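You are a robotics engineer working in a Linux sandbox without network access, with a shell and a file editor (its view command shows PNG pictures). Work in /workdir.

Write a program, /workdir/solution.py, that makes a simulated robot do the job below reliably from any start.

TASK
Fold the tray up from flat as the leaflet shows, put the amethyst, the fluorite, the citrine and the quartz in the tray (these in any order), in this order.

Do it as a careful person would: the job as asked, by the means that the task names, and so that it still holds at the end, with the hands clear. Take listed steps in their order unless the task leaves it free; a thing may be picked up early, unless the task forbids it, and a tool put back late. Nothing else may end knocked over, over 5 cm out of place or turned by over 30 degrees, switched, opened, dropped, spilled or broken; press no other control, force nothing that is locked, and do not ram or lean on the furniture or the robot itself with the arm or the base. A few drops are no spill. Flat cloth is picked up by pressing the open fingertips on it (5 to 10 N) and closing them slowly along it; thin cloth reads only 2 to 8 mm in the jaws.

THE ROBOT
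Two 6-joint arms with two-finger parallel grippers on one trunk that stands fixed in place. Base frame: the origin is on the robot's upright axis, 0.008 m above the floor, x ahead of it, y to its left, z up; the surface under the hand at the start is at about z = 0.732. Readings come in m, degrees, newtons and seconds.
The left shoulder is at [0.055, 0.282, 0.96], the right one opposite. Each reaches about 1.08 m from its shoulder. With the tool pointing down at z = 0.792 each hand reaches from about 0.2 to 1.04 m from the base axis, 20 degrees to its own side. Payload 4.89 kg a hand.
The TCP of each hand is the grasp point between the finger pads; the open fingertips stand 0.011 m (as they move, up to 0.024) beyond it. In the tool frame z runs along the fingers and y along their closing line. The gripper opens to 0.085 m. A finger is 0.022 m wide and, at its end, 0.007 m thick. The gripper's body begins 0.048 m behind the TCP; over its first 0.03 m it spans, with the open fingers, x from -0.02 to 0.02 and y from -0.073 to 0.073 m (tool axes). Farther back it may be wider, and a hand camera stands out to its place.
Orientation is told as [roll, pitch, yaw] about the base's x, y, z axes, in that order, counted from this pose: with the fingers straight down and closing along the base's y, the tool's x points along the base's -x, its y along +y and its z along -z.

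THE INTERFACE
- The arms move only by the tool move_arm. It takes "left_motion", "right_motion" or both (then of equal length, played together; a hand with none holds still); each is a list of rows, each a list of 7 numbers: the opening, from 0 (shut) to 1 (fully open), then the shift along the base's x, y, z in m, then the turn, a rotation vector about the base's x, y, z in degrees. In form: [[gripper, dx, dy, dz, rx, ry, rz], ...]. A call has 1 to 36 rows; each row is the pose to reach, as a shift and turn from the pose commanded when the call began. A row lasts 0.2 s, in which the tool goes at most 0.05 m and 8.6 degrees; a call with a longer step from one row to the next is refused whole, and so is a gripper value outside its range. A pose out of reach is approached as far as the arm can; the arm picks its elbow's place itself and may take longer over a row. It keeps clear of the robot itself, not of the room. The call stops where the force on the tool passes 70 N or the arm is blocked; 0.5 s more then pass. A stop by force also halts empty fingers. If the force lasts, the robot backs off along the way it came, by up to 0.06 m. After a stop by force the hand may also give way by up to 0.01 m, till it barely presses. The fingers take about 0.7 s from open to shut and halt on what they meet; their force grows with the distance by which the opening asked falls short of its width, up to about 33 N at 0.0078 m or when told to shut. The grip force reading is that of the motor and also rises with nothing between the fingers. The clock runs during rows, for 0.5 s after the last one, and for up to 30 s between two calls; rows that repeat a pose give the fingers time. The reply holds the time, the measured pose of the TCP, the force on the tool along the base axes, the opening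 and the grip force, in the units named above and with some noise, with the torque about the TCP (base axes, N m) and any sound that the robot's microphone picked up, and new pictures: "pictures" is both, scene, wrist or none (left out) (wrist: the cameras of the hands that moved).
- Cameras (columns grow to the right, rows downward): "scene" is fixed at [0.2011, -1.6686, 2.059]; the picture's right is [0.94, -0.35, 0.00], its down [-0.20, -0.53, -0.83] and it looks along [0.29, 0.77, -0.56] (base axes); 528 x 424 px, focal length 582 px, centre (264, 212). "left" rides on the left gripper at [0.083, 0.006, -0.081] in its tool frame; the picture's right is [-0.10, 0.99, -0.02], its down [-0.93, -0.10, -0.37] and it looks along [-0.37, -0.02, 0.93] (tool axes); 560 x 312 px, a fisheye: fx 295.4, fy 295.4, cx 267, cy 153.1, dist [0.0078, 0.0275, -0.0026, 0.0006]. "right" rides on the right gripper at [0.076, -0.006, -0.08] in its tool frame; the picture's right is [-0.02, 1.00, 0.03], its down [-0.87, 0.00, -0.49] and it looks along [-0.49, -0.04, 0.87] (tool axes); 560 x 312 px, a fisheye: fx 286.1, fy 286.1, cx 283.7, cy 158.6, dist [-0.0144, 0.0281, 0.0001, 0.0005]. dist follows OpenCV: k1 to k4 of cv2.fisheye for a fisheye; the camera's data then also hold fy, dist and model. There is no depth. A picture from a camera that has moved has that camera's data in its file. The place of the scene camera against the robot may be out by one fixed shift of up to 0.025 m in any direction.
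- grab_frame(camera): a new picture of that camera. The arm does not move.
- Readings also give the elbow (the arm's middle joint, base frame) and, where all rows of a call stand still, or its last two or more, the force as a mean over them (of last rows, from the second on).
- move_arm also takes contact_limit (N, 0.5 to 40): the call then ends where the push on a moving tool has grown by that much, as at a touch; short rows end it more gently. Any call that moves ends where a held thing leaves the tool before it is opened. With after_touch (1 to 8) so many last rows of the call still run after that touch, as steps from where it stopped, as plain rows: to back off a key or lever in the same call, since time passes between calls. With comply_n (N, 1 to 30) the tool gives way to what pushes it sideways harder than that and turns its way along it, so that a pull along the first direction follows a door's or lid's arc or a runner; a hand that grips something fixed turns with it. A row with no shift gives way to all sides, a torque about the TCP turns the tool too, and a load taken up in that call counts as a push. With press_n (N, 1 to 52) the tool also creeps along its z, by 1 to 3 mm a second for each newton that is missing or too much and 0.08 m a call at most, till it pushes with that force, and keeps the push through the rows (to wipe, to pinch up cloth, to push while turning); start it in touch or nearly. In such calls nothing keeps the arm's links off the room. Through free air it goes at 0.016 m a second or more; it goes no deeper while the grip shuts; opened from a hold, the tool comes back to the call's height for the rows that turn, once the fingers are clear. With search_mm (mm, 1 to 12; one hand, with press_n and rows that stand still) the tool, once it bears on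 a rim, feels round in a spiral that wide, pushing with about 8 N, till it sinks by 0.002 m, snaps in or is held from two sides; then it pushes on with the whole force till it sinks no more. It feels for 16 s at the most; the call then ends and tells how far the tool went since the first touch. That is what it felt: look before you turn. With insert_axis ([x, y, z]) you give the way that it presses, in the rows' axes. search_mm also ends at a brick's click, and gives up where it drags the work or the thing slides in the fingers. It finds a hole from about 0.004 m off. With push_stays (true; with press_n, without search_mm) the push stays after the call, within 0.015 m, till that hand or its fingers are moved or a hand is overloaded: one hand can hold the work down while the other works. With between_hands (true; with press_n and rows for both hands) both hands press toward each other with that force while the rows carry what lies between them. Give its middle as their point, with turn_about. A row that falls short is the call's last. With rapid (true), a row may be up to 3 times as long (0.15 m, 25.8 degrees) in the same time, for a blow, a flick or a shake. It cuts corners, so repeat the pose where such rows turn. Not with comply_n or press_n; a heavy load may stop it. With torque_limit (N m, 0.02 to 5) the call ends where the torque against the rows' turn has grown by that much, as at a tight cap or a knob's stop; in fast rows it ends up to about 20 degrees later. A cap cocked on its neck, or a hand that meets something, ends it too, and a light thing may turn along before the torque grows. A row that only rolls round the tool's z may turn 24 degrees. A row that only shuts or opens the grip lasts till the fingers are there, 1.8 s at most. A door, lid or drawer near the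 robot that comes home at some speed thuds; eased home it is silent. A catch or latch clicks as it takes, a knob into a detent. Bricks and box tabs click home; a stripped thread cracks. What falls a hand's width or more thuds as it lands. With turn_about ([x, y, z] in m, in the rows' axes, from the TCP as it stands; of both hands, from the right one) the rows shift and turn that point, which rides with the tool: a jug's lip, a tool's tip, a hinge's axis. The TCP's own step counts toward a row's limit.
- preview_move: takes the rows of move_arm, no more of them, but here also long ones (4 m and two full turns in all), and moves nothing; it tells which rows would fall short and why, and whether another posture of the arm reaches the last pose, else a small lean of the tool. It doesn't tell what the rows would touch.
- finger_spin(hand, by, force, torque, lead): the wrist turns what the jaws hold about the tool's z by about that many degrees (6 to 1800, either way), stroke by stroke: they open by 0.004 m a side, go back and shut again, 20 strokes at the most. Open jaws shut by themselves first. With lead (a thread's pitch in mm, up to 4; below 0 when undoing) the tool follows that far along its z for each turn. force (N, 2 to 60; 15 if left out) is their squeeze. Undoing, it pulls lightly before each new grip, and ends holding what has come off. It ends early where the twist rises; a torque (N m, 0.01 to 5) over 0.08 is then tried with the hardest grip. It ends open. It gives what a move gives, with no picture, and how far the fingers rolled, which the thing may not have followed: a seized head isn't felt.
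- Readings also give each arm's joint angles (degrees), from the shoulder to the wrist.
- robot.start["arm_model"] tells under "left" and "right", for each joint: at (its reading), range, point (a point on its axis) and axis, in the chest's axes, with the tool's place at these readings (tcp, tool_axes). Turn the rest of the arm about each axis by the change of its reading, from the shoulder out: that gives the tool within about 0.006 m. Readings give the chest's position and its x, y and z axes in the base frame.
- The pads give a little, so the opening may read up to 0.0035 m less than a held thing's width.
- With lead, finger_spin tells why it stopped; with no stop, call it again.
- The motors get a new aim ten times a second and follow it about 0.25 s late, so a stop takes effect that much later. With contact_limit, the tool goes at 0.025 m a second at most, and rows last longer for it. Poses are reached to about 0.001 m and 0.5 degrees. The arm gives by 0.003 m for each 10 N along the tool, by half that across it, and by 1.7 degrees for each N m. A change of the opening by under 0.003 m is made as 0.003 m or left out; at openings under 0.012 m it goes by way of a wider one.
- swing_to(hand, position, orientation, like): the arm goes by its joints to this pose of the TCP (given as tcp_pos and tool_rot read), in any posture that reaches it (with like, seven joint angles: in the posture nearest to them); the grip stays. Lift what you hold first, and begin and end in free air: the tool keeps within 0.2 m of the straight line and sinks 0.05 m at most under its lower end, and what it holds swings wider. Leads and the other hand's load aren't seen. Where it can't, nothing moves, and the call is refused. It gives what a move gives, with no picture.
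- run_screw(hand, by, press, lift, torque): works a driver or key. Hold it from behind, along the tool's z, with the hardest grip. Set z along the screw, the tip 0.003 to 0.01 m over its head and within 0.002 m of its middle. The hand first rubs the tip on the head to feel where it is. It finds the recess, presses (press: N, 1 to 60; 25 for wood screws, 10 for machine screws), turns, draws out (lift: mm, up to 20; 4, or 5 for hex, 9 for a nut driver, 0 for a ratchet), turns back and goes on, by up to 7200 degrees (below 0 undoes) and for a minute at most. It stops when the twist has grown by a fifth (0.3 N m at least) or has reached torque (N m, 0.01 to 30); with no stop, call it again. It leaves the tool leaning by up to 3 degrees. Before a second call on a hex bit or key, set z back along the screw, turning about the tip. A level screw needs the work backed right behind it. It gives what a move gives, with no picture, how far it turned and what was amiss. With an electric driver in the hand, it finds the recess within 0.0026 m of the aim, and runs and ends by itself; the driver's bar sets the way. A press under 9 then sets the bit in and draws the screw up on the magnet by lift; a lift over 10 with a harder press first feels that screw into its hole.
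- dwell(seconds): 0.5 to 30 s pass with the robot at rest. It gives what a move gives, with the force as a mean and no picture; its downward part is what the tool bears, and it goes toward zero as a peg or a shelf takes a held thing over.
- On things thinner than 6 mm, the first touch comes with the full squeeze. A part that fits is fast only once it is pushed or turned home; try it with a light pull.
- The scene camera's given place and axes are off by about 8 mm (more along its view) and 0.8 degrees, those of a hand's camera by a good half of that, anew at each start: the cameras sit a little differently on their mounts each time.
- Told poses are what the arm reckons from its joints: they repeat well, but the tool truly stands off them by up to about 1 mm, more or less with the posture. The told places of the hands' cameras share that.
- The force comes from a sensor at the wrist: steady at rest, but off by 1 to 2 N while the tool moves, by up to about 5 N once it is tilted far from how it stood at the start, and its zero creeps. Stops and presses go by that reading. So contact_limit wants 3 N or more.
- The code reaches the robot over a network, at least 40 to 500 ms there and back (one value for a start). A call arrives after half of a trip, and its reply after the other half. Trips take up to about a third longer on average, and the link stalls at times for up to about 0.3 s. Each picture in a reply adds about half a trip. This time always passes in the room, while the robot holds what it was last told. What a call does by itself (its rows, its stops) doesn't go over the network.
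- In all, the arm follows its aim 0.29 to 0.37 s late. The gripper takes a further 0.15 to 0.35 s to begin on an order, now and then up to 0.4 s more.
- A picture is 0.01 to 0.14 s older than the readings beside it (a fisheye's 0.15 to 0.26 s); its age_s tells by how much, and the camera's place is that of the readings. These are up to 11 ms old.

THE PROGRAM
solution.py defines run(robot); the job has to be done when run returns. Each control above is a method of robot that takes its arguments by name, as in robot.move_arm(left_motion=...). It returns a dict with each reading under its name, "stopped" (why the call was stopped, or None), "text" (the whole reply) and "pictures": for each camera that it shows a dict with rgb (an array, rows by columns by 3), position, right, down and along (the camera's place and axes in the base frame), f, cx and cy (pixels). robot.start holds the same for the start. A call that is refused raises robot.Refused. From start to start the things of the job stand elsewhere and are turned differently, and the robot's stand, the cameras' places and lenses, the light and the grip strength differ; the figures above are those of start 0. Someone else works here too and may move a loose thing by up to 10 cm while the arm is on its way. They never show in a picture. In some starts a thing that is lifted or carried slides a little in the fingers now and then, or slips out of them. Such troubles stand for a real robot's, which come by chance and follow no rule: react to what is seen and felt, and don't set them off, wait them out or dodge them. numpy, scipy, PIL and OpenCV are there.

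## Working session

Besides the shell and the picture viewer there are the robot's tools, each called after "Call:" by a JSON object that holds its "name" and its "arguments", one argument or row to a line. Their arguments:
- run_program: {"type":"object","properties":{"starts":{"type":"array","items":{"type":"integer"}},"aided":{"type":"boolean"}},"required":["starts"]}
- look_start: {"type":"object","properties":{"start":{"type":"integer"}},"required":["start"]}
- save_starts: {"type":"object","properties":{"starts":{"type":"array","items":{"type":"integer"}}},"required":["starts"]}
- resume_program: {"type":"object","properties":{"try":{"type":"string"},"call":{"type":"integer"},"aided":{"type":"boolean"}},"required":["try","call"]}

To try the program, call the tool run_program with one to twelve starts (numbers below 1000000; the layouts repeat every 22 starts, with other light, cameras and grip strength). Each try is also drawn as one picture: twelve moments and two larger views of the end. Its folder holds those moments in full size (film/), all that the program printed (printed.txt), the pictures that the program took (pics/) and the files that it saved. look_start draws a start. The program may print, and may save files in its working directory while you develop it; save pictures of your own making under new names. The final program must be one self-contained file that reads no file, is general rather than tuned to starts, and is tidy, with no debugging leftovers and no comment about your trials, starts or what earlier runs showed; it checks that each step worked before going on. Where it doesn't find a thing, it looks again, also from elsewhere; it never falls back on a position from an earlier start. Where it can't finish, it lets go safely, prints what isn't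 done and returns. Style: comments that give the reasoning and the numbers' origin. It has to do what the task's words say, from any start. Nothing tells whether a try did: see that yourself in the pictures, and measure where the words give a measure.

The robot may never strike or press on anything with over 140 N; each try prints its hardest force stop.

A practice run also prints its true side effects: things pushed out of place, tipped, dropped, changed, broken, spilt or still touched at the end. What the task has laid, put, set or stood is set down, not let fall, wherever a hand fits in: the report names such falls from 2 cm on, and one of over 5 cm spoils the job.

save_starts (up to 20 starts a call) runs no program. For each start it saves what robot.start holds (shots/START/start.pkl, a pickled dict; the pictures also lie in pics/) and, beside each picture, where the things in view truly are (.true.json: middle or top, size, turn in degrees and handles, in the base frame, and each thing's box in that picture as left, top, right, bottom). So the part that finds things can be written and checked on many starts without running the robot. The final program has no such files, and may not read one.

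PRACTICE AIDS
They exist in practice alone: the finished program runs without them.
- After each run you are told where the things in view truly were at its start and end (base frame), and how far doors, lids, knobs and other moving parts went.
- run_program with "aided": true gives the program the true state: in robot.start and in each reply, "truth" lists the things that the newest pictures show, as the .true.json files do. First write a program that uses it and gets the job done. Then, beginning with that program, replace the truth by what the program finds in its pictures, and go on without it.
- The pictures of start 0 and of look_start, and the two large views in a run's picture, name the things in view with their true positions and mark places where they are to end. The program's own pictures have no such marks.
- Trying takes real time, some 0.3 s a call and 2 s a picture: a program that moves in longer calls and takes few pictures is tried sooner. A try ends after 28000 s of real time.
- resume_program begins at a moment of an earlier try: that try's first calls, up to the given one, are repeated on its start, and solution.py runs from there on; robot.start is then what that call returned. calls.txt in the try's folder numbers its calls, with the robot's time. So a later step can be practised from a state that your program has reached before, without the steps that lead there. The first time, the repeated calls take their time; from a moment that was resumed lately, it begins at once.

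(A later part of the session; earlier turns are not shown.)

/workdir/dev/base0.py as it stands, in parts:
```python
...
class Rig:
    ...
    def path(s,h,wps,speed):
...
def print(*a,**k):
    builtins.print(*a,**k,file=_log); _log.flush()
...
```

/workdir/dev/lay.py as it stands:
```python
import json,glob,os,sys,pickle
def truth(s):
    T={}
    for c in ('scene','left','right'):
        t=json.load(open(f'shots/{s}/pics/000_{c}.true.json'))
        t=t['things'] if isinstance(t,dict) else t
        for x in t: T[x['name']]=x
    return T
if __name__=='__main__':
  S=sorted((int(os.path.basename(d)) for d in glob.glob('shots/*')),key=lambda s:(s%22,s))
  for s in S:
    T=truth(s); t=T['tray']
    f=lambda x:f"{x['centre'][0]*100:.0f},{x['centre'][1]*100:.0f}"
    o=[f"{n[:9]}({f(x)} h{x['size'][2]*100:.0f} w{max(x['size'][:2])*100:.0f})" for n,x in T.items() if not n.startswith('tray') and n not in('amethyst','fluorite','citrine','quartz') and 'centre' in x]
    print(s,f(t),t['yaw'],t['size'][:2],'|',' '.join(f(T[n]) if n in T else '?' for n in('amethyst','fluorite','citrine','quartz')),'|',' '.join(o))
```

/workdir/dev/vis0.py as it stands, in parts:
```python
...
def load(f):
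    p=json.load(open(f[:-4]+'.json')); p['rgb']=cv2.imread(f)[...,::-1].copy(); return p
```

View /workdir/tmp/m.png

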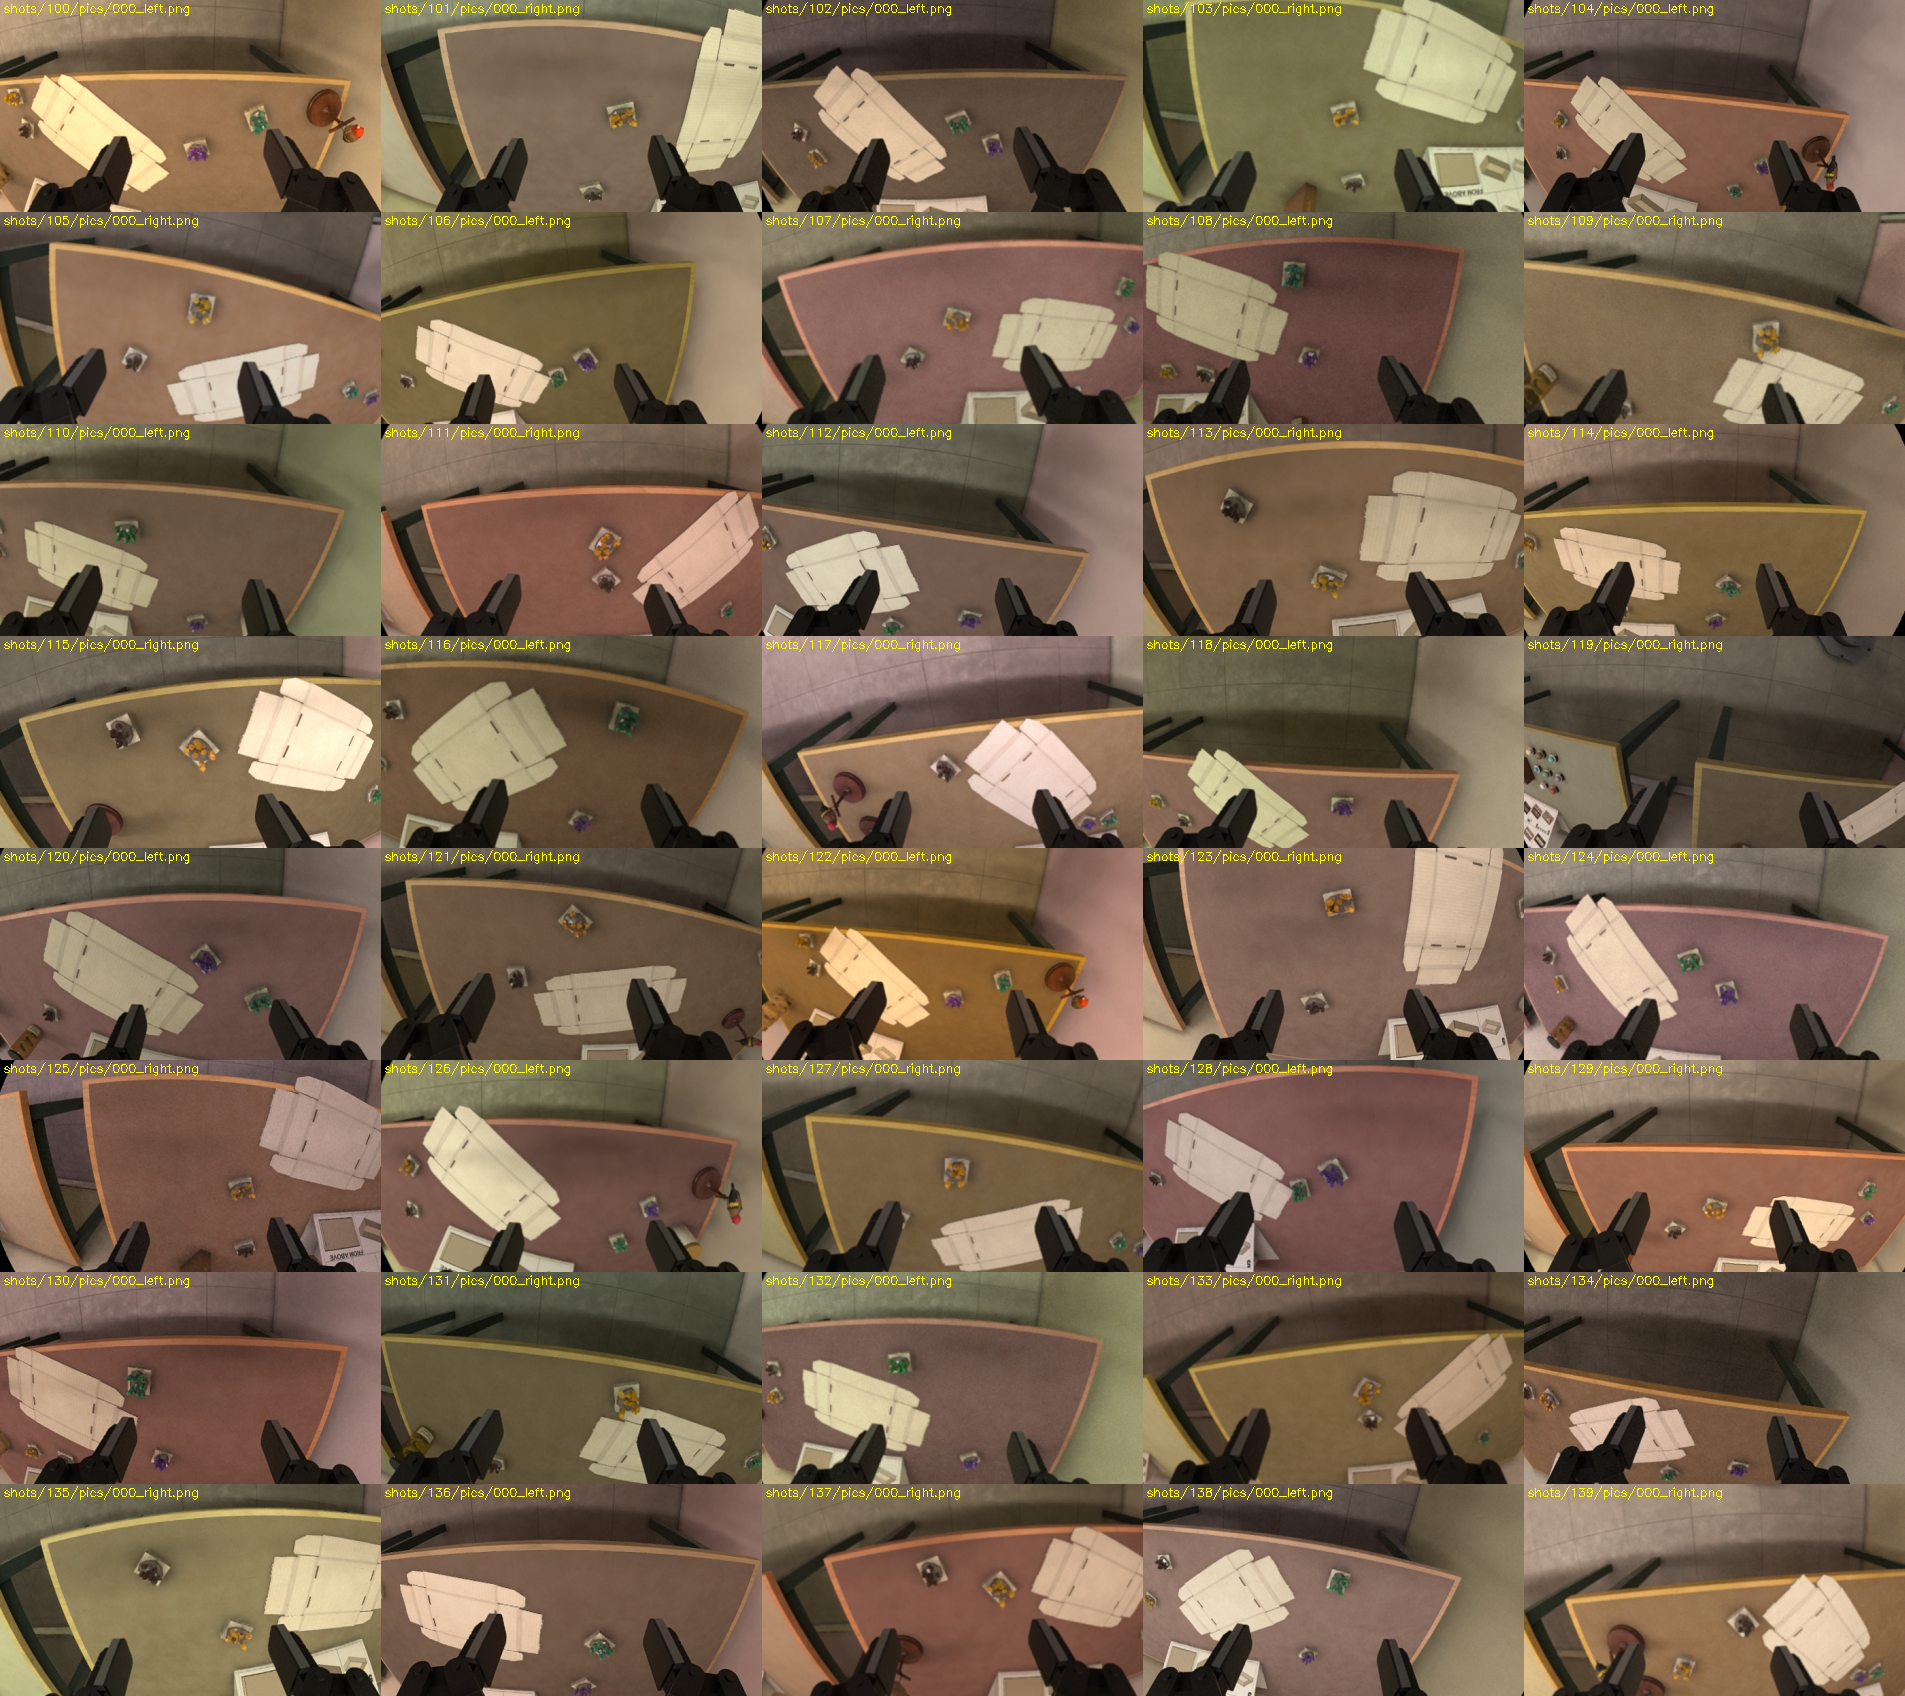

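```bash
cd /workdir && cat > dev/mounts.py <<'E'
import pickle,glob,os,numpy as np
from scipy.spatial.transform import Rotation as Rot
from lay import truth
R0=np.diag([-1.,1,-1]); np.set_printoptions(suppress=True,precision=3,linewidth=200)
A=[];Zs=[]
for s in sorted(int(os.path.basename(d)) for d in glob.glob('shots/*')):
    st=pickle.load(open(f'shots/{s}/start.pkl','rb')); Zs.append(truth(s)['tray']['centre'][2])
    for h in ('left','right'):
        p=np.array(st[h+'_tcp_pos']); R=Rot.from_euler('xyz',st[h+'_tool_rot'],degrees=True).as_matrix()@R0; c=st['pictures'][h]
        a=R.T@c['along']; r=R.T@c['right']
        A.append([*p*[1,1 if h=='left' else -1,1],*st[h+'_tool_rot'],*(R.T@(c['position']-p)),np.degrees(np.arctan2(-a[0],a[2])),np.degrees(np.arcsin(a[1])),np.degrees(np.arcsin(r[0])),c['f'],c['cx'],c['cy'],*c['rgb'].shape[:2]])
        if s<22 and (abs(p[1])>0.4 or abs(p[1])<0.18 or p[0]<0.6): print(s,h,p,st[h+'_joint angles'])
A=np.array(A); print(A.min(0)); print(A.max(0)); print(min(Zs),max(Zs)); print({k:v for k,v in c.items() if k!='rgb'})
for s in (0,110,132,1,111,133): print(s,[(truth(s)[n]['size'],truth(s)[n]['yaw']) for n in ('amethyst','quartz')],truth(s)['tray']['centre'])
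print(st['arm_model'])
E
python3 dev/mounts.py
```

```text
1 left [0.567 0.525 1.005] [-26.7, 4.5, 0.0, 105.9, 110.4, 90.0, -26.7]
1 right [ 0.559 -0.049  1.042] [24.2, 16.9, 0.0, 85.2, 102.2, 90.0, 24.1]
2 left [0.569 0.175 1.005] [11.9, 10.6, 0.0, 98.8, 109.4, 89.9, 11.9]
3 left [0.599 0.371 0.995] [-9.2, 8.1, 0.0, 103.4, 111.5, 90.0, -9.2]
3 right [ 0.547 -0.124  1.052] [17.7, 9.6, 0.0, 92.9, 102.5, 90.0, 17.7]
4 left [0.559 0.215 0.999] [7.9, 7.6, 0.0, 103.3, 110.9, 90.0, 8.0]
5 left [0.659 0.445 1.036] [-15.3, 14.1, 0.0, 89.9, 104.0, 90.0, -15.3]
6 left [0.656 0.426 0.986] [-13.6, 15.7, 0.0, 95.4, 111.2, 90.0, -13.6]
6 right [ 0.615 -0.154  1.026] [13.0, 16.6, 0.0, 88.0, 104.6, 90.0, 13.1]
8 left [0.533 0.338 1.014] [-6.4, -1.3, 0.0, 110.5, 109.3, 90.0, -6.4]
8 right [ 0.538 -0.158  1.065] [14.5, 5.9, 0.0, 95.2, 101.1, 90.0, 14.5]
9 right [ 0.522 -0.205  1.084] [9.7, 0.5, 0.0, 98.2, 98.6, 90.0, 9.7]
10 right [ 0.538 -0.156  1.026] [14.7, 7.4, 0.0, 99.5, 106.9, 90.0, 14.7]
11 left [0.568 0.197 0.973] [9.8, 11.1, 0.0, 103.3, 114.3, 90.0, 9.8]
12 left [0.525 0.197 0.991] [10.5, 4.8, 0.0, 107.8, 112.6, 90.0, 10.6]
12 right [ 0.542 -0.308  1.027] [-2.7, 0.3, 0.0, 107.0, 107.3, 90.0, -2.7]
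13 left [0.541 0.145 1.085] [15.8, 6.7, 0.0, 91.4, 98.2, 89.9, 15.7]
14 left [0.57  0.2   1.019] [9.4, 8.9, 0.0, 98.8, 107.7, 90.0, 9.4]
15 left [0.587 0.162 1.07 ] [12.8, 11.4, 0.0, 88.0, 99.5, 90.0, 12.8]
17 left [0.556 0.073 1.042] [22.2, 14.7, 0.0, 88.1, 102.8, 90.0, 22.2]
17 right [ 0.58  -0.452  1.003] [-18.4, 4.9, 0.0, 105.8, 110.7, 90.0, -18.4]
19 left [0.587 0.214 1.02 ] [7.7, 10.2, 0.0, 96.9, 107.1, 90.0, 7.7]
19 right [ 0.572 -0.303  1.016] [-2.0, 4.9, 0.0, 103.8, 108.7, 90.0, -2.1]
20 left [0.546 0.269 1.034] [2.0, 2.0, 0.0, 104.1, 106.2, 90.0, 1.9]
21 left [0.551 0.315 1.014] [-3.4, 1.8, 0.0, 107.4, 109.3, 89.9, -3.4]
21 right [ 0.537 -0.16   1.076] [14.3, 5.4, 0.0, 94.2, 99.5, 90.0, 14.3]
[  0.374   0.049   0.968  -0.1    -0.1    -0.2     0.073  -0.005  -0.082  20.535  -4.244  -6.736 258.3   263.2   146.6   312.    560.   ]
[  0.719   0.637   1.087   0.2     0.1     0.2     0.085   0.008  -0.073  30.352   3.796   5.958 315.8   296.8   165.4   312.    560.   ]
0.733 0.751
{'position': array([ 0.486, -0.278,  1.094]), 'right': array([-0.05 ,  0.998,  0.051]), 'down': array([0.928, 0.027, 0.371]), 'along': array([ 0.369,  0.066, -0.927]), 'f': 278.9, 'cx': 284.9, 'cy': 164.1, 'fy': 278.9, 'dist': array([ 0.006,  0.031, -0.002,  0.001]), 'model': 'fisheye', 'age_s': 0.236}
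0 [([0.053, 0.045, 0.043], 118.0), ([0.055, 0.047, 0.041], 90.0)] [0.842, 0.043, 0.733]
110 [([0.053, 0.045, 0.043], 118.0), ([0.055, 0.047, 0.041], 90.0)] [0.842, 0.044, 0.733]
132 [([0.053, 0.045, 0.043], 118.0), ([0.055, 0.047, 0.041], 90.0)] [0.842, 0.043, 0.733]
1 [([0.055, 0.047, 0.044], 91.0), ([0.053, 0.045, 0.041], -130.0)] [0.766, 0.246, 0.737]
111 [([0.055, 0.047, 0.044], 91.0), ([0.053, 0.045, 0.041], -130.0)] [0.766, 0.246, 0.737]
133 [([0.055, 0.047, 0.044], 91.0), ([0.053, 0.045, 0.041], -130.0)] [0.766, 0.246, 0.737]
{'left': {'at': [7.25, 0.46, 0.0, 109.03, 109.5, 89.97, 7.23], 'range': [[-170.0, 170.0], [-95.0, 112.0], [0.0, 0.0], [2.0, 164.0], [-66.0, 273.0], [-170.0, 170.0], [-175.0, 175.0]], 'point': [[0.06, 0.42, 0.0], [0.0426, 0.2831, 0.0], [0.0426, 0.2831, 0.0], [0.0625, 0.4126, 0.425], [0.4291, 0.366, 0.2942], [0.413, 0.24, 0.2942], [0.5122, 0.2273, 0.1942]], 'axis': [[0.0, 0.0, -1.0], [0.1262, 0.992, 0.0], [0.0, 0.0, 0.0], [0.1262, 0.992, 0.0], [-0.1262, -0.992, 0.0], [0.992, -0.1262, 0.0001], [0.0, 0.0005, 1.0]], 'slides': [False, False, False, False, False, False, False], 'tcp': [0.5122, 0.2273, 0.0521], 'tool_axes': [[-1.0, 0.0003, 0.0], [0.0003, 1.0, -0.0005], [0.0, -0.0005, -1.0]]}, 'right': {'at': [0.36, 4.56, 0.0, 103.67, 108.23, 90.0, 0.38], 'range': [[-170.0, 170.0], [-95.0, 112.0], [0.0, 0.0], [2.0, 164.0], [-66.0, 273.0], [-170.0, 170.0], [-175.0, 175.0]], 'point': [[0.06, -0.42, 0.0], [0.0591, -0.282, 0.0], [0.0591, -0.282, 0.0], [0.0937, -0.4128, 0.4237], [0.466, -0.4105, 0.301], [0.4653, -0.2835, 0.301], [0.5653, -0.2829, 0.201]], 'axis': [[0.0, 0.0, 1.0], [-0.0062, 1.0, 0.0], [0.0, 0.0, 0.0], [-0.0062, 1.0, 0.0], [0.0062, -1.0, 0.0], [-1.0, -0.0062, 0.0], [0.0, 0.0, -1.0]], 'slides': [False, False, False, False, False, False, False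], 'tcp': [0.5653, -0.2829, 0.059], 'tool_axes': [[-1.0, 0.0004, 0.0], [0.0004, 1.0, 0.0], [0.0, 0.0, -1.0]]}}
```

```bash
cd /workdir
mkdir -p src && cat > src/1_core.py <<'E'
from collections import namedtuple

import cv2
import numpy as np
from scipy import ndimage, optimize
from scipy.spatial.transform import Rotation

HANDS = ("left", "right")
SIDE = {"left": 1, "right": -1}
OTHER = {"left": "right", "right": "left"}
X, Y, Z = np.eye(3)
TOOL_DOWN = np.diag([-1.0, 1.0, -1.0])  # tool axes at roll = pitch = yaw = 0
JAW = 0.085                             # full opening
FINGER = 0.0113                         # half a finger's width, along the tool's x

Pose = namedtuple("Pose", "p R width")  # TCP, tool axes as columns, opening in m


class GiveUp(Exception):
    """The job can't go on; the message says why."""


def sin(degrees):
    return np.sin(np.radians(degrees))


def cos(degrees):
    return np.cos(np.radians(degrees))


def unit(v):
    v = np.asarray(v, float)
    return v / np.maximum(np.linalg.norm(v, axis=-1, keepdims=True), 1e-12)


def turn(axis, degrees):
    return Rotation.from_rotvec(unit(axis) * degrees, degrees=True).as_matrix()


def wrap(degrees, period):
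    """The equivalent angle nearest to zero, for a shape that repeats with this period."""
    return (degrees + period / 2) % period - period / 2


def tip_length(width):
    """How far the fingertips stand beyond the TCP: 11 mm open and 24 mm shut, on 57.5 mm links."""
    return np.sqrt(0.0575 ** 2 - (width / 2 - 0.0055) ** 2) - 0.033


def tip_at(point, R, width=0.0, spot=(0, 0, 0)):
    """The pose that puts the fingertips' middle, or a spot beside it (tool axes), at the point."""
    return Pose(np.asarray(point, float) - R @ (Z * tip_length(width) + spot), R, width)


class Rig:
    """Moves the hands through absolute poses and keeps the newest readings."""

    def __init__(self, robot):
        self.robot = robot
        self.last = robot.start
        self.aim = {hand: self.measured(hand) for hand in HANDS}
        self.mount = {hand: np.zeros(6) for hand in HANDS}
        self.clicks = 0

    def measured(self, hand):
        R = Rotation.from_euler("xyz", self.last[hand + "_tool_rot"], degrees=True).as_matrix()
        return Pose(np.array(self.last[hand + "_tcp_pos"]), R @ TOOL_DOWN,
                    float(np.clip(self.last[hand + "_grip_width"], 0, JAW)))

    def tip(self, hand):
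        p, R, width = self.measured(hand)
        return p + R[:, 2] * tip_length(width)

    def force(self, hand):
        return np.array(self.last.get(hand + "_mean force", self.last[hand + "_contact_force"]))

    def sync(self, hand):
        """Rows count from the commanded pose, which stops and presses change untold."""
        self.aim[hand] = self.measured(hand)._replace(width=self.aim[hand].width)

    def note(self, reply):
        self.last = reply
        for line in reply["text"].splitlines():
            if line.startswith("heard"):
                self.clicks += line.count("click")

    def rows(self, hand, poses, speed):
        """Poses 0.2 s apart along straight lines, within a row's 0.05 m and 8.6 degrees."""
        rows, a = [], self.aim[hand]
        for b in poses:
            spin = Rotation.from_matrix(b.R @ a.R.T).as_rotvec(degrees=True)
            count = max(np.linalg.norm(b.p - a.p) / min(0.2 * speed, 0.048), np.linalg.norm(spin) / 8)
            count = max(1, int(np.ceil(count - 1e-6)))
            for t in np.arange(1, count + 1) / count:
                R = Rotation.from_rotvec(spin * t, degrees=True).as_matrix() @ a.R
                rows.append(Pose(a.p + (b.p - a.p) * t, R, a.width + (b.width - a.width) * t))
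            a = b
        return rows

    def move(self, paths, speed=0.2, rest=0, **options):
        """Plays {hand: poses}, then `rest` rows standing still. Returns why it stopped, or None."""
        rows = {hand: self.rows(hand, poses, speed) for hand, poses in paths.items()}
        count = max(map(len, rows.values())) + rest
        for path in rows.values():
            path += path[-1:] * (count - len(path))
        for first in range(0, count, 36):
            motions = {}
            for hand, path in rows.items():
                a = self.aim[hand]
                motions[hand + "_motion"] = [
                    np.r_[np.clip(b.width / JAW, 0, 1), b.p - a.p,
                          Rotation.from_matrix(b.R @ a.R.T).as_rotvec(degrees=True)].tolist()
                    for b in path[first:first + 36]]
            self.note(self.robot.move_arm(**motions, **options))
            for hand, path in rows.items():
                self.aim[hand] = path[first:first + 36][-1]
                if self.last["stopped"] or "press_n" in options:
                    self.sync(hand)
            if self.last["stopped"]:
                break
        return self.last["stopped"]

    def go(self, hand, poses, **options):
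        return self.move({hand: poses}, **options)

    def travel(self, paths, speed=0.22):
        """A move through free air, where the measured pose at rest is the commanded one."""
        stopped = self.move(paths, speed, rest=2)
        if stopped:
            raise GiveUp("an arm was stopped on its way (%s)" % stopped)
        for hand in paths:
            self.sync(hand)

    def dwell(self, seconds):
        self.note(self.robot.dwell(seconds=seconds))

    def look(self, hand):
        self.note(self.robot.grab_frame(camera=hand))
        return View(self.last["pictures"][hand], hand, self.mount[hand],
                    {h: self.measured(h) for h in HANDS})
E
cat > dev/collect1.py <<'E'
import pickle
def View(pic,hand,mount,poses): return dict(pic=pic,hand=hand,poses={h:tuple(p) for h,p in poses.items()})
def run(robot):
    rig=Rig(robot); T={}; out={}
    def note():
        t=rig.last.get('truth') or []
        if isinstance(t,dict): t=t.get('things',t)
        for x in t: T[x['name']]=x
    def look(tag,h):
        v=rig.look(h); note(); v['truth']=dict(T); out.setdefault(tag,[]).append(v)
    note()
    rig.travel({h:[Pose(np.r_[rig.aim[h].p[:2],1.12],TOOL_DOWN,0)] for h in HANDS})
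    for x,y,t in ((0.60,0.55,8),(0.60,0.17,8),(0.78,0.33,0)):
        rig.travel({h:[Pose(np.array([x,SIDE[h]*y,1.12]),turn(Y,t)@TOOL_DOWN,0)] for h in HANDS})
        for h in HANDS: look('survey',h)
    rest=lambda h:Pose(np.array([0.6,SIDE[h]*0.45,1.08]),TOOL_DOWN,0)
    rig.travel({h:[rest(h)] for h in HANDS})
    for h in HANDS:
        for yaw in (-40,40):
            c=np.array(T['tray']['centre']); R=turn(Z,yaw)@TOOL_DOWN
            rig.travel({h:[tip_at(c+Z*0.22+R[:,0]*0.04,R)]}); look('calib',h)
        for n in (('amethyst','fluorite') if h=='left' else ('citrine','quartz')):
            m=np.array(T[n]['centre']); m[2]=c[2]
            d=m-[0.06,SIDE[h]*0.42,m[2]]; r=np.linalg.norm(d)
            t=np.degrees(np.arcsin(np.clip((r-0.89)/0.25,0,0.7)))
            R=turn(np.cross(d,Z),t)@TOOL_DOWN
            rig.travel({h:[tip_at(m-R[:,2]*0.11+Z*0.12,R,0.075),tip_at(m-R[:,2]*0.11,R,0.075)]}); look(n,h)
            rig.travel({h:[tip_at(m-R[:,2]*0.11+Z*0.12,R,0.075)]})
        rig.travel({h:[rest(h)]})
    pickle.dump(out,open('data.pkl','wb'))
E
cat src/1_core.py dev/collect1.py > solution.py
```

```text
(no output)
```

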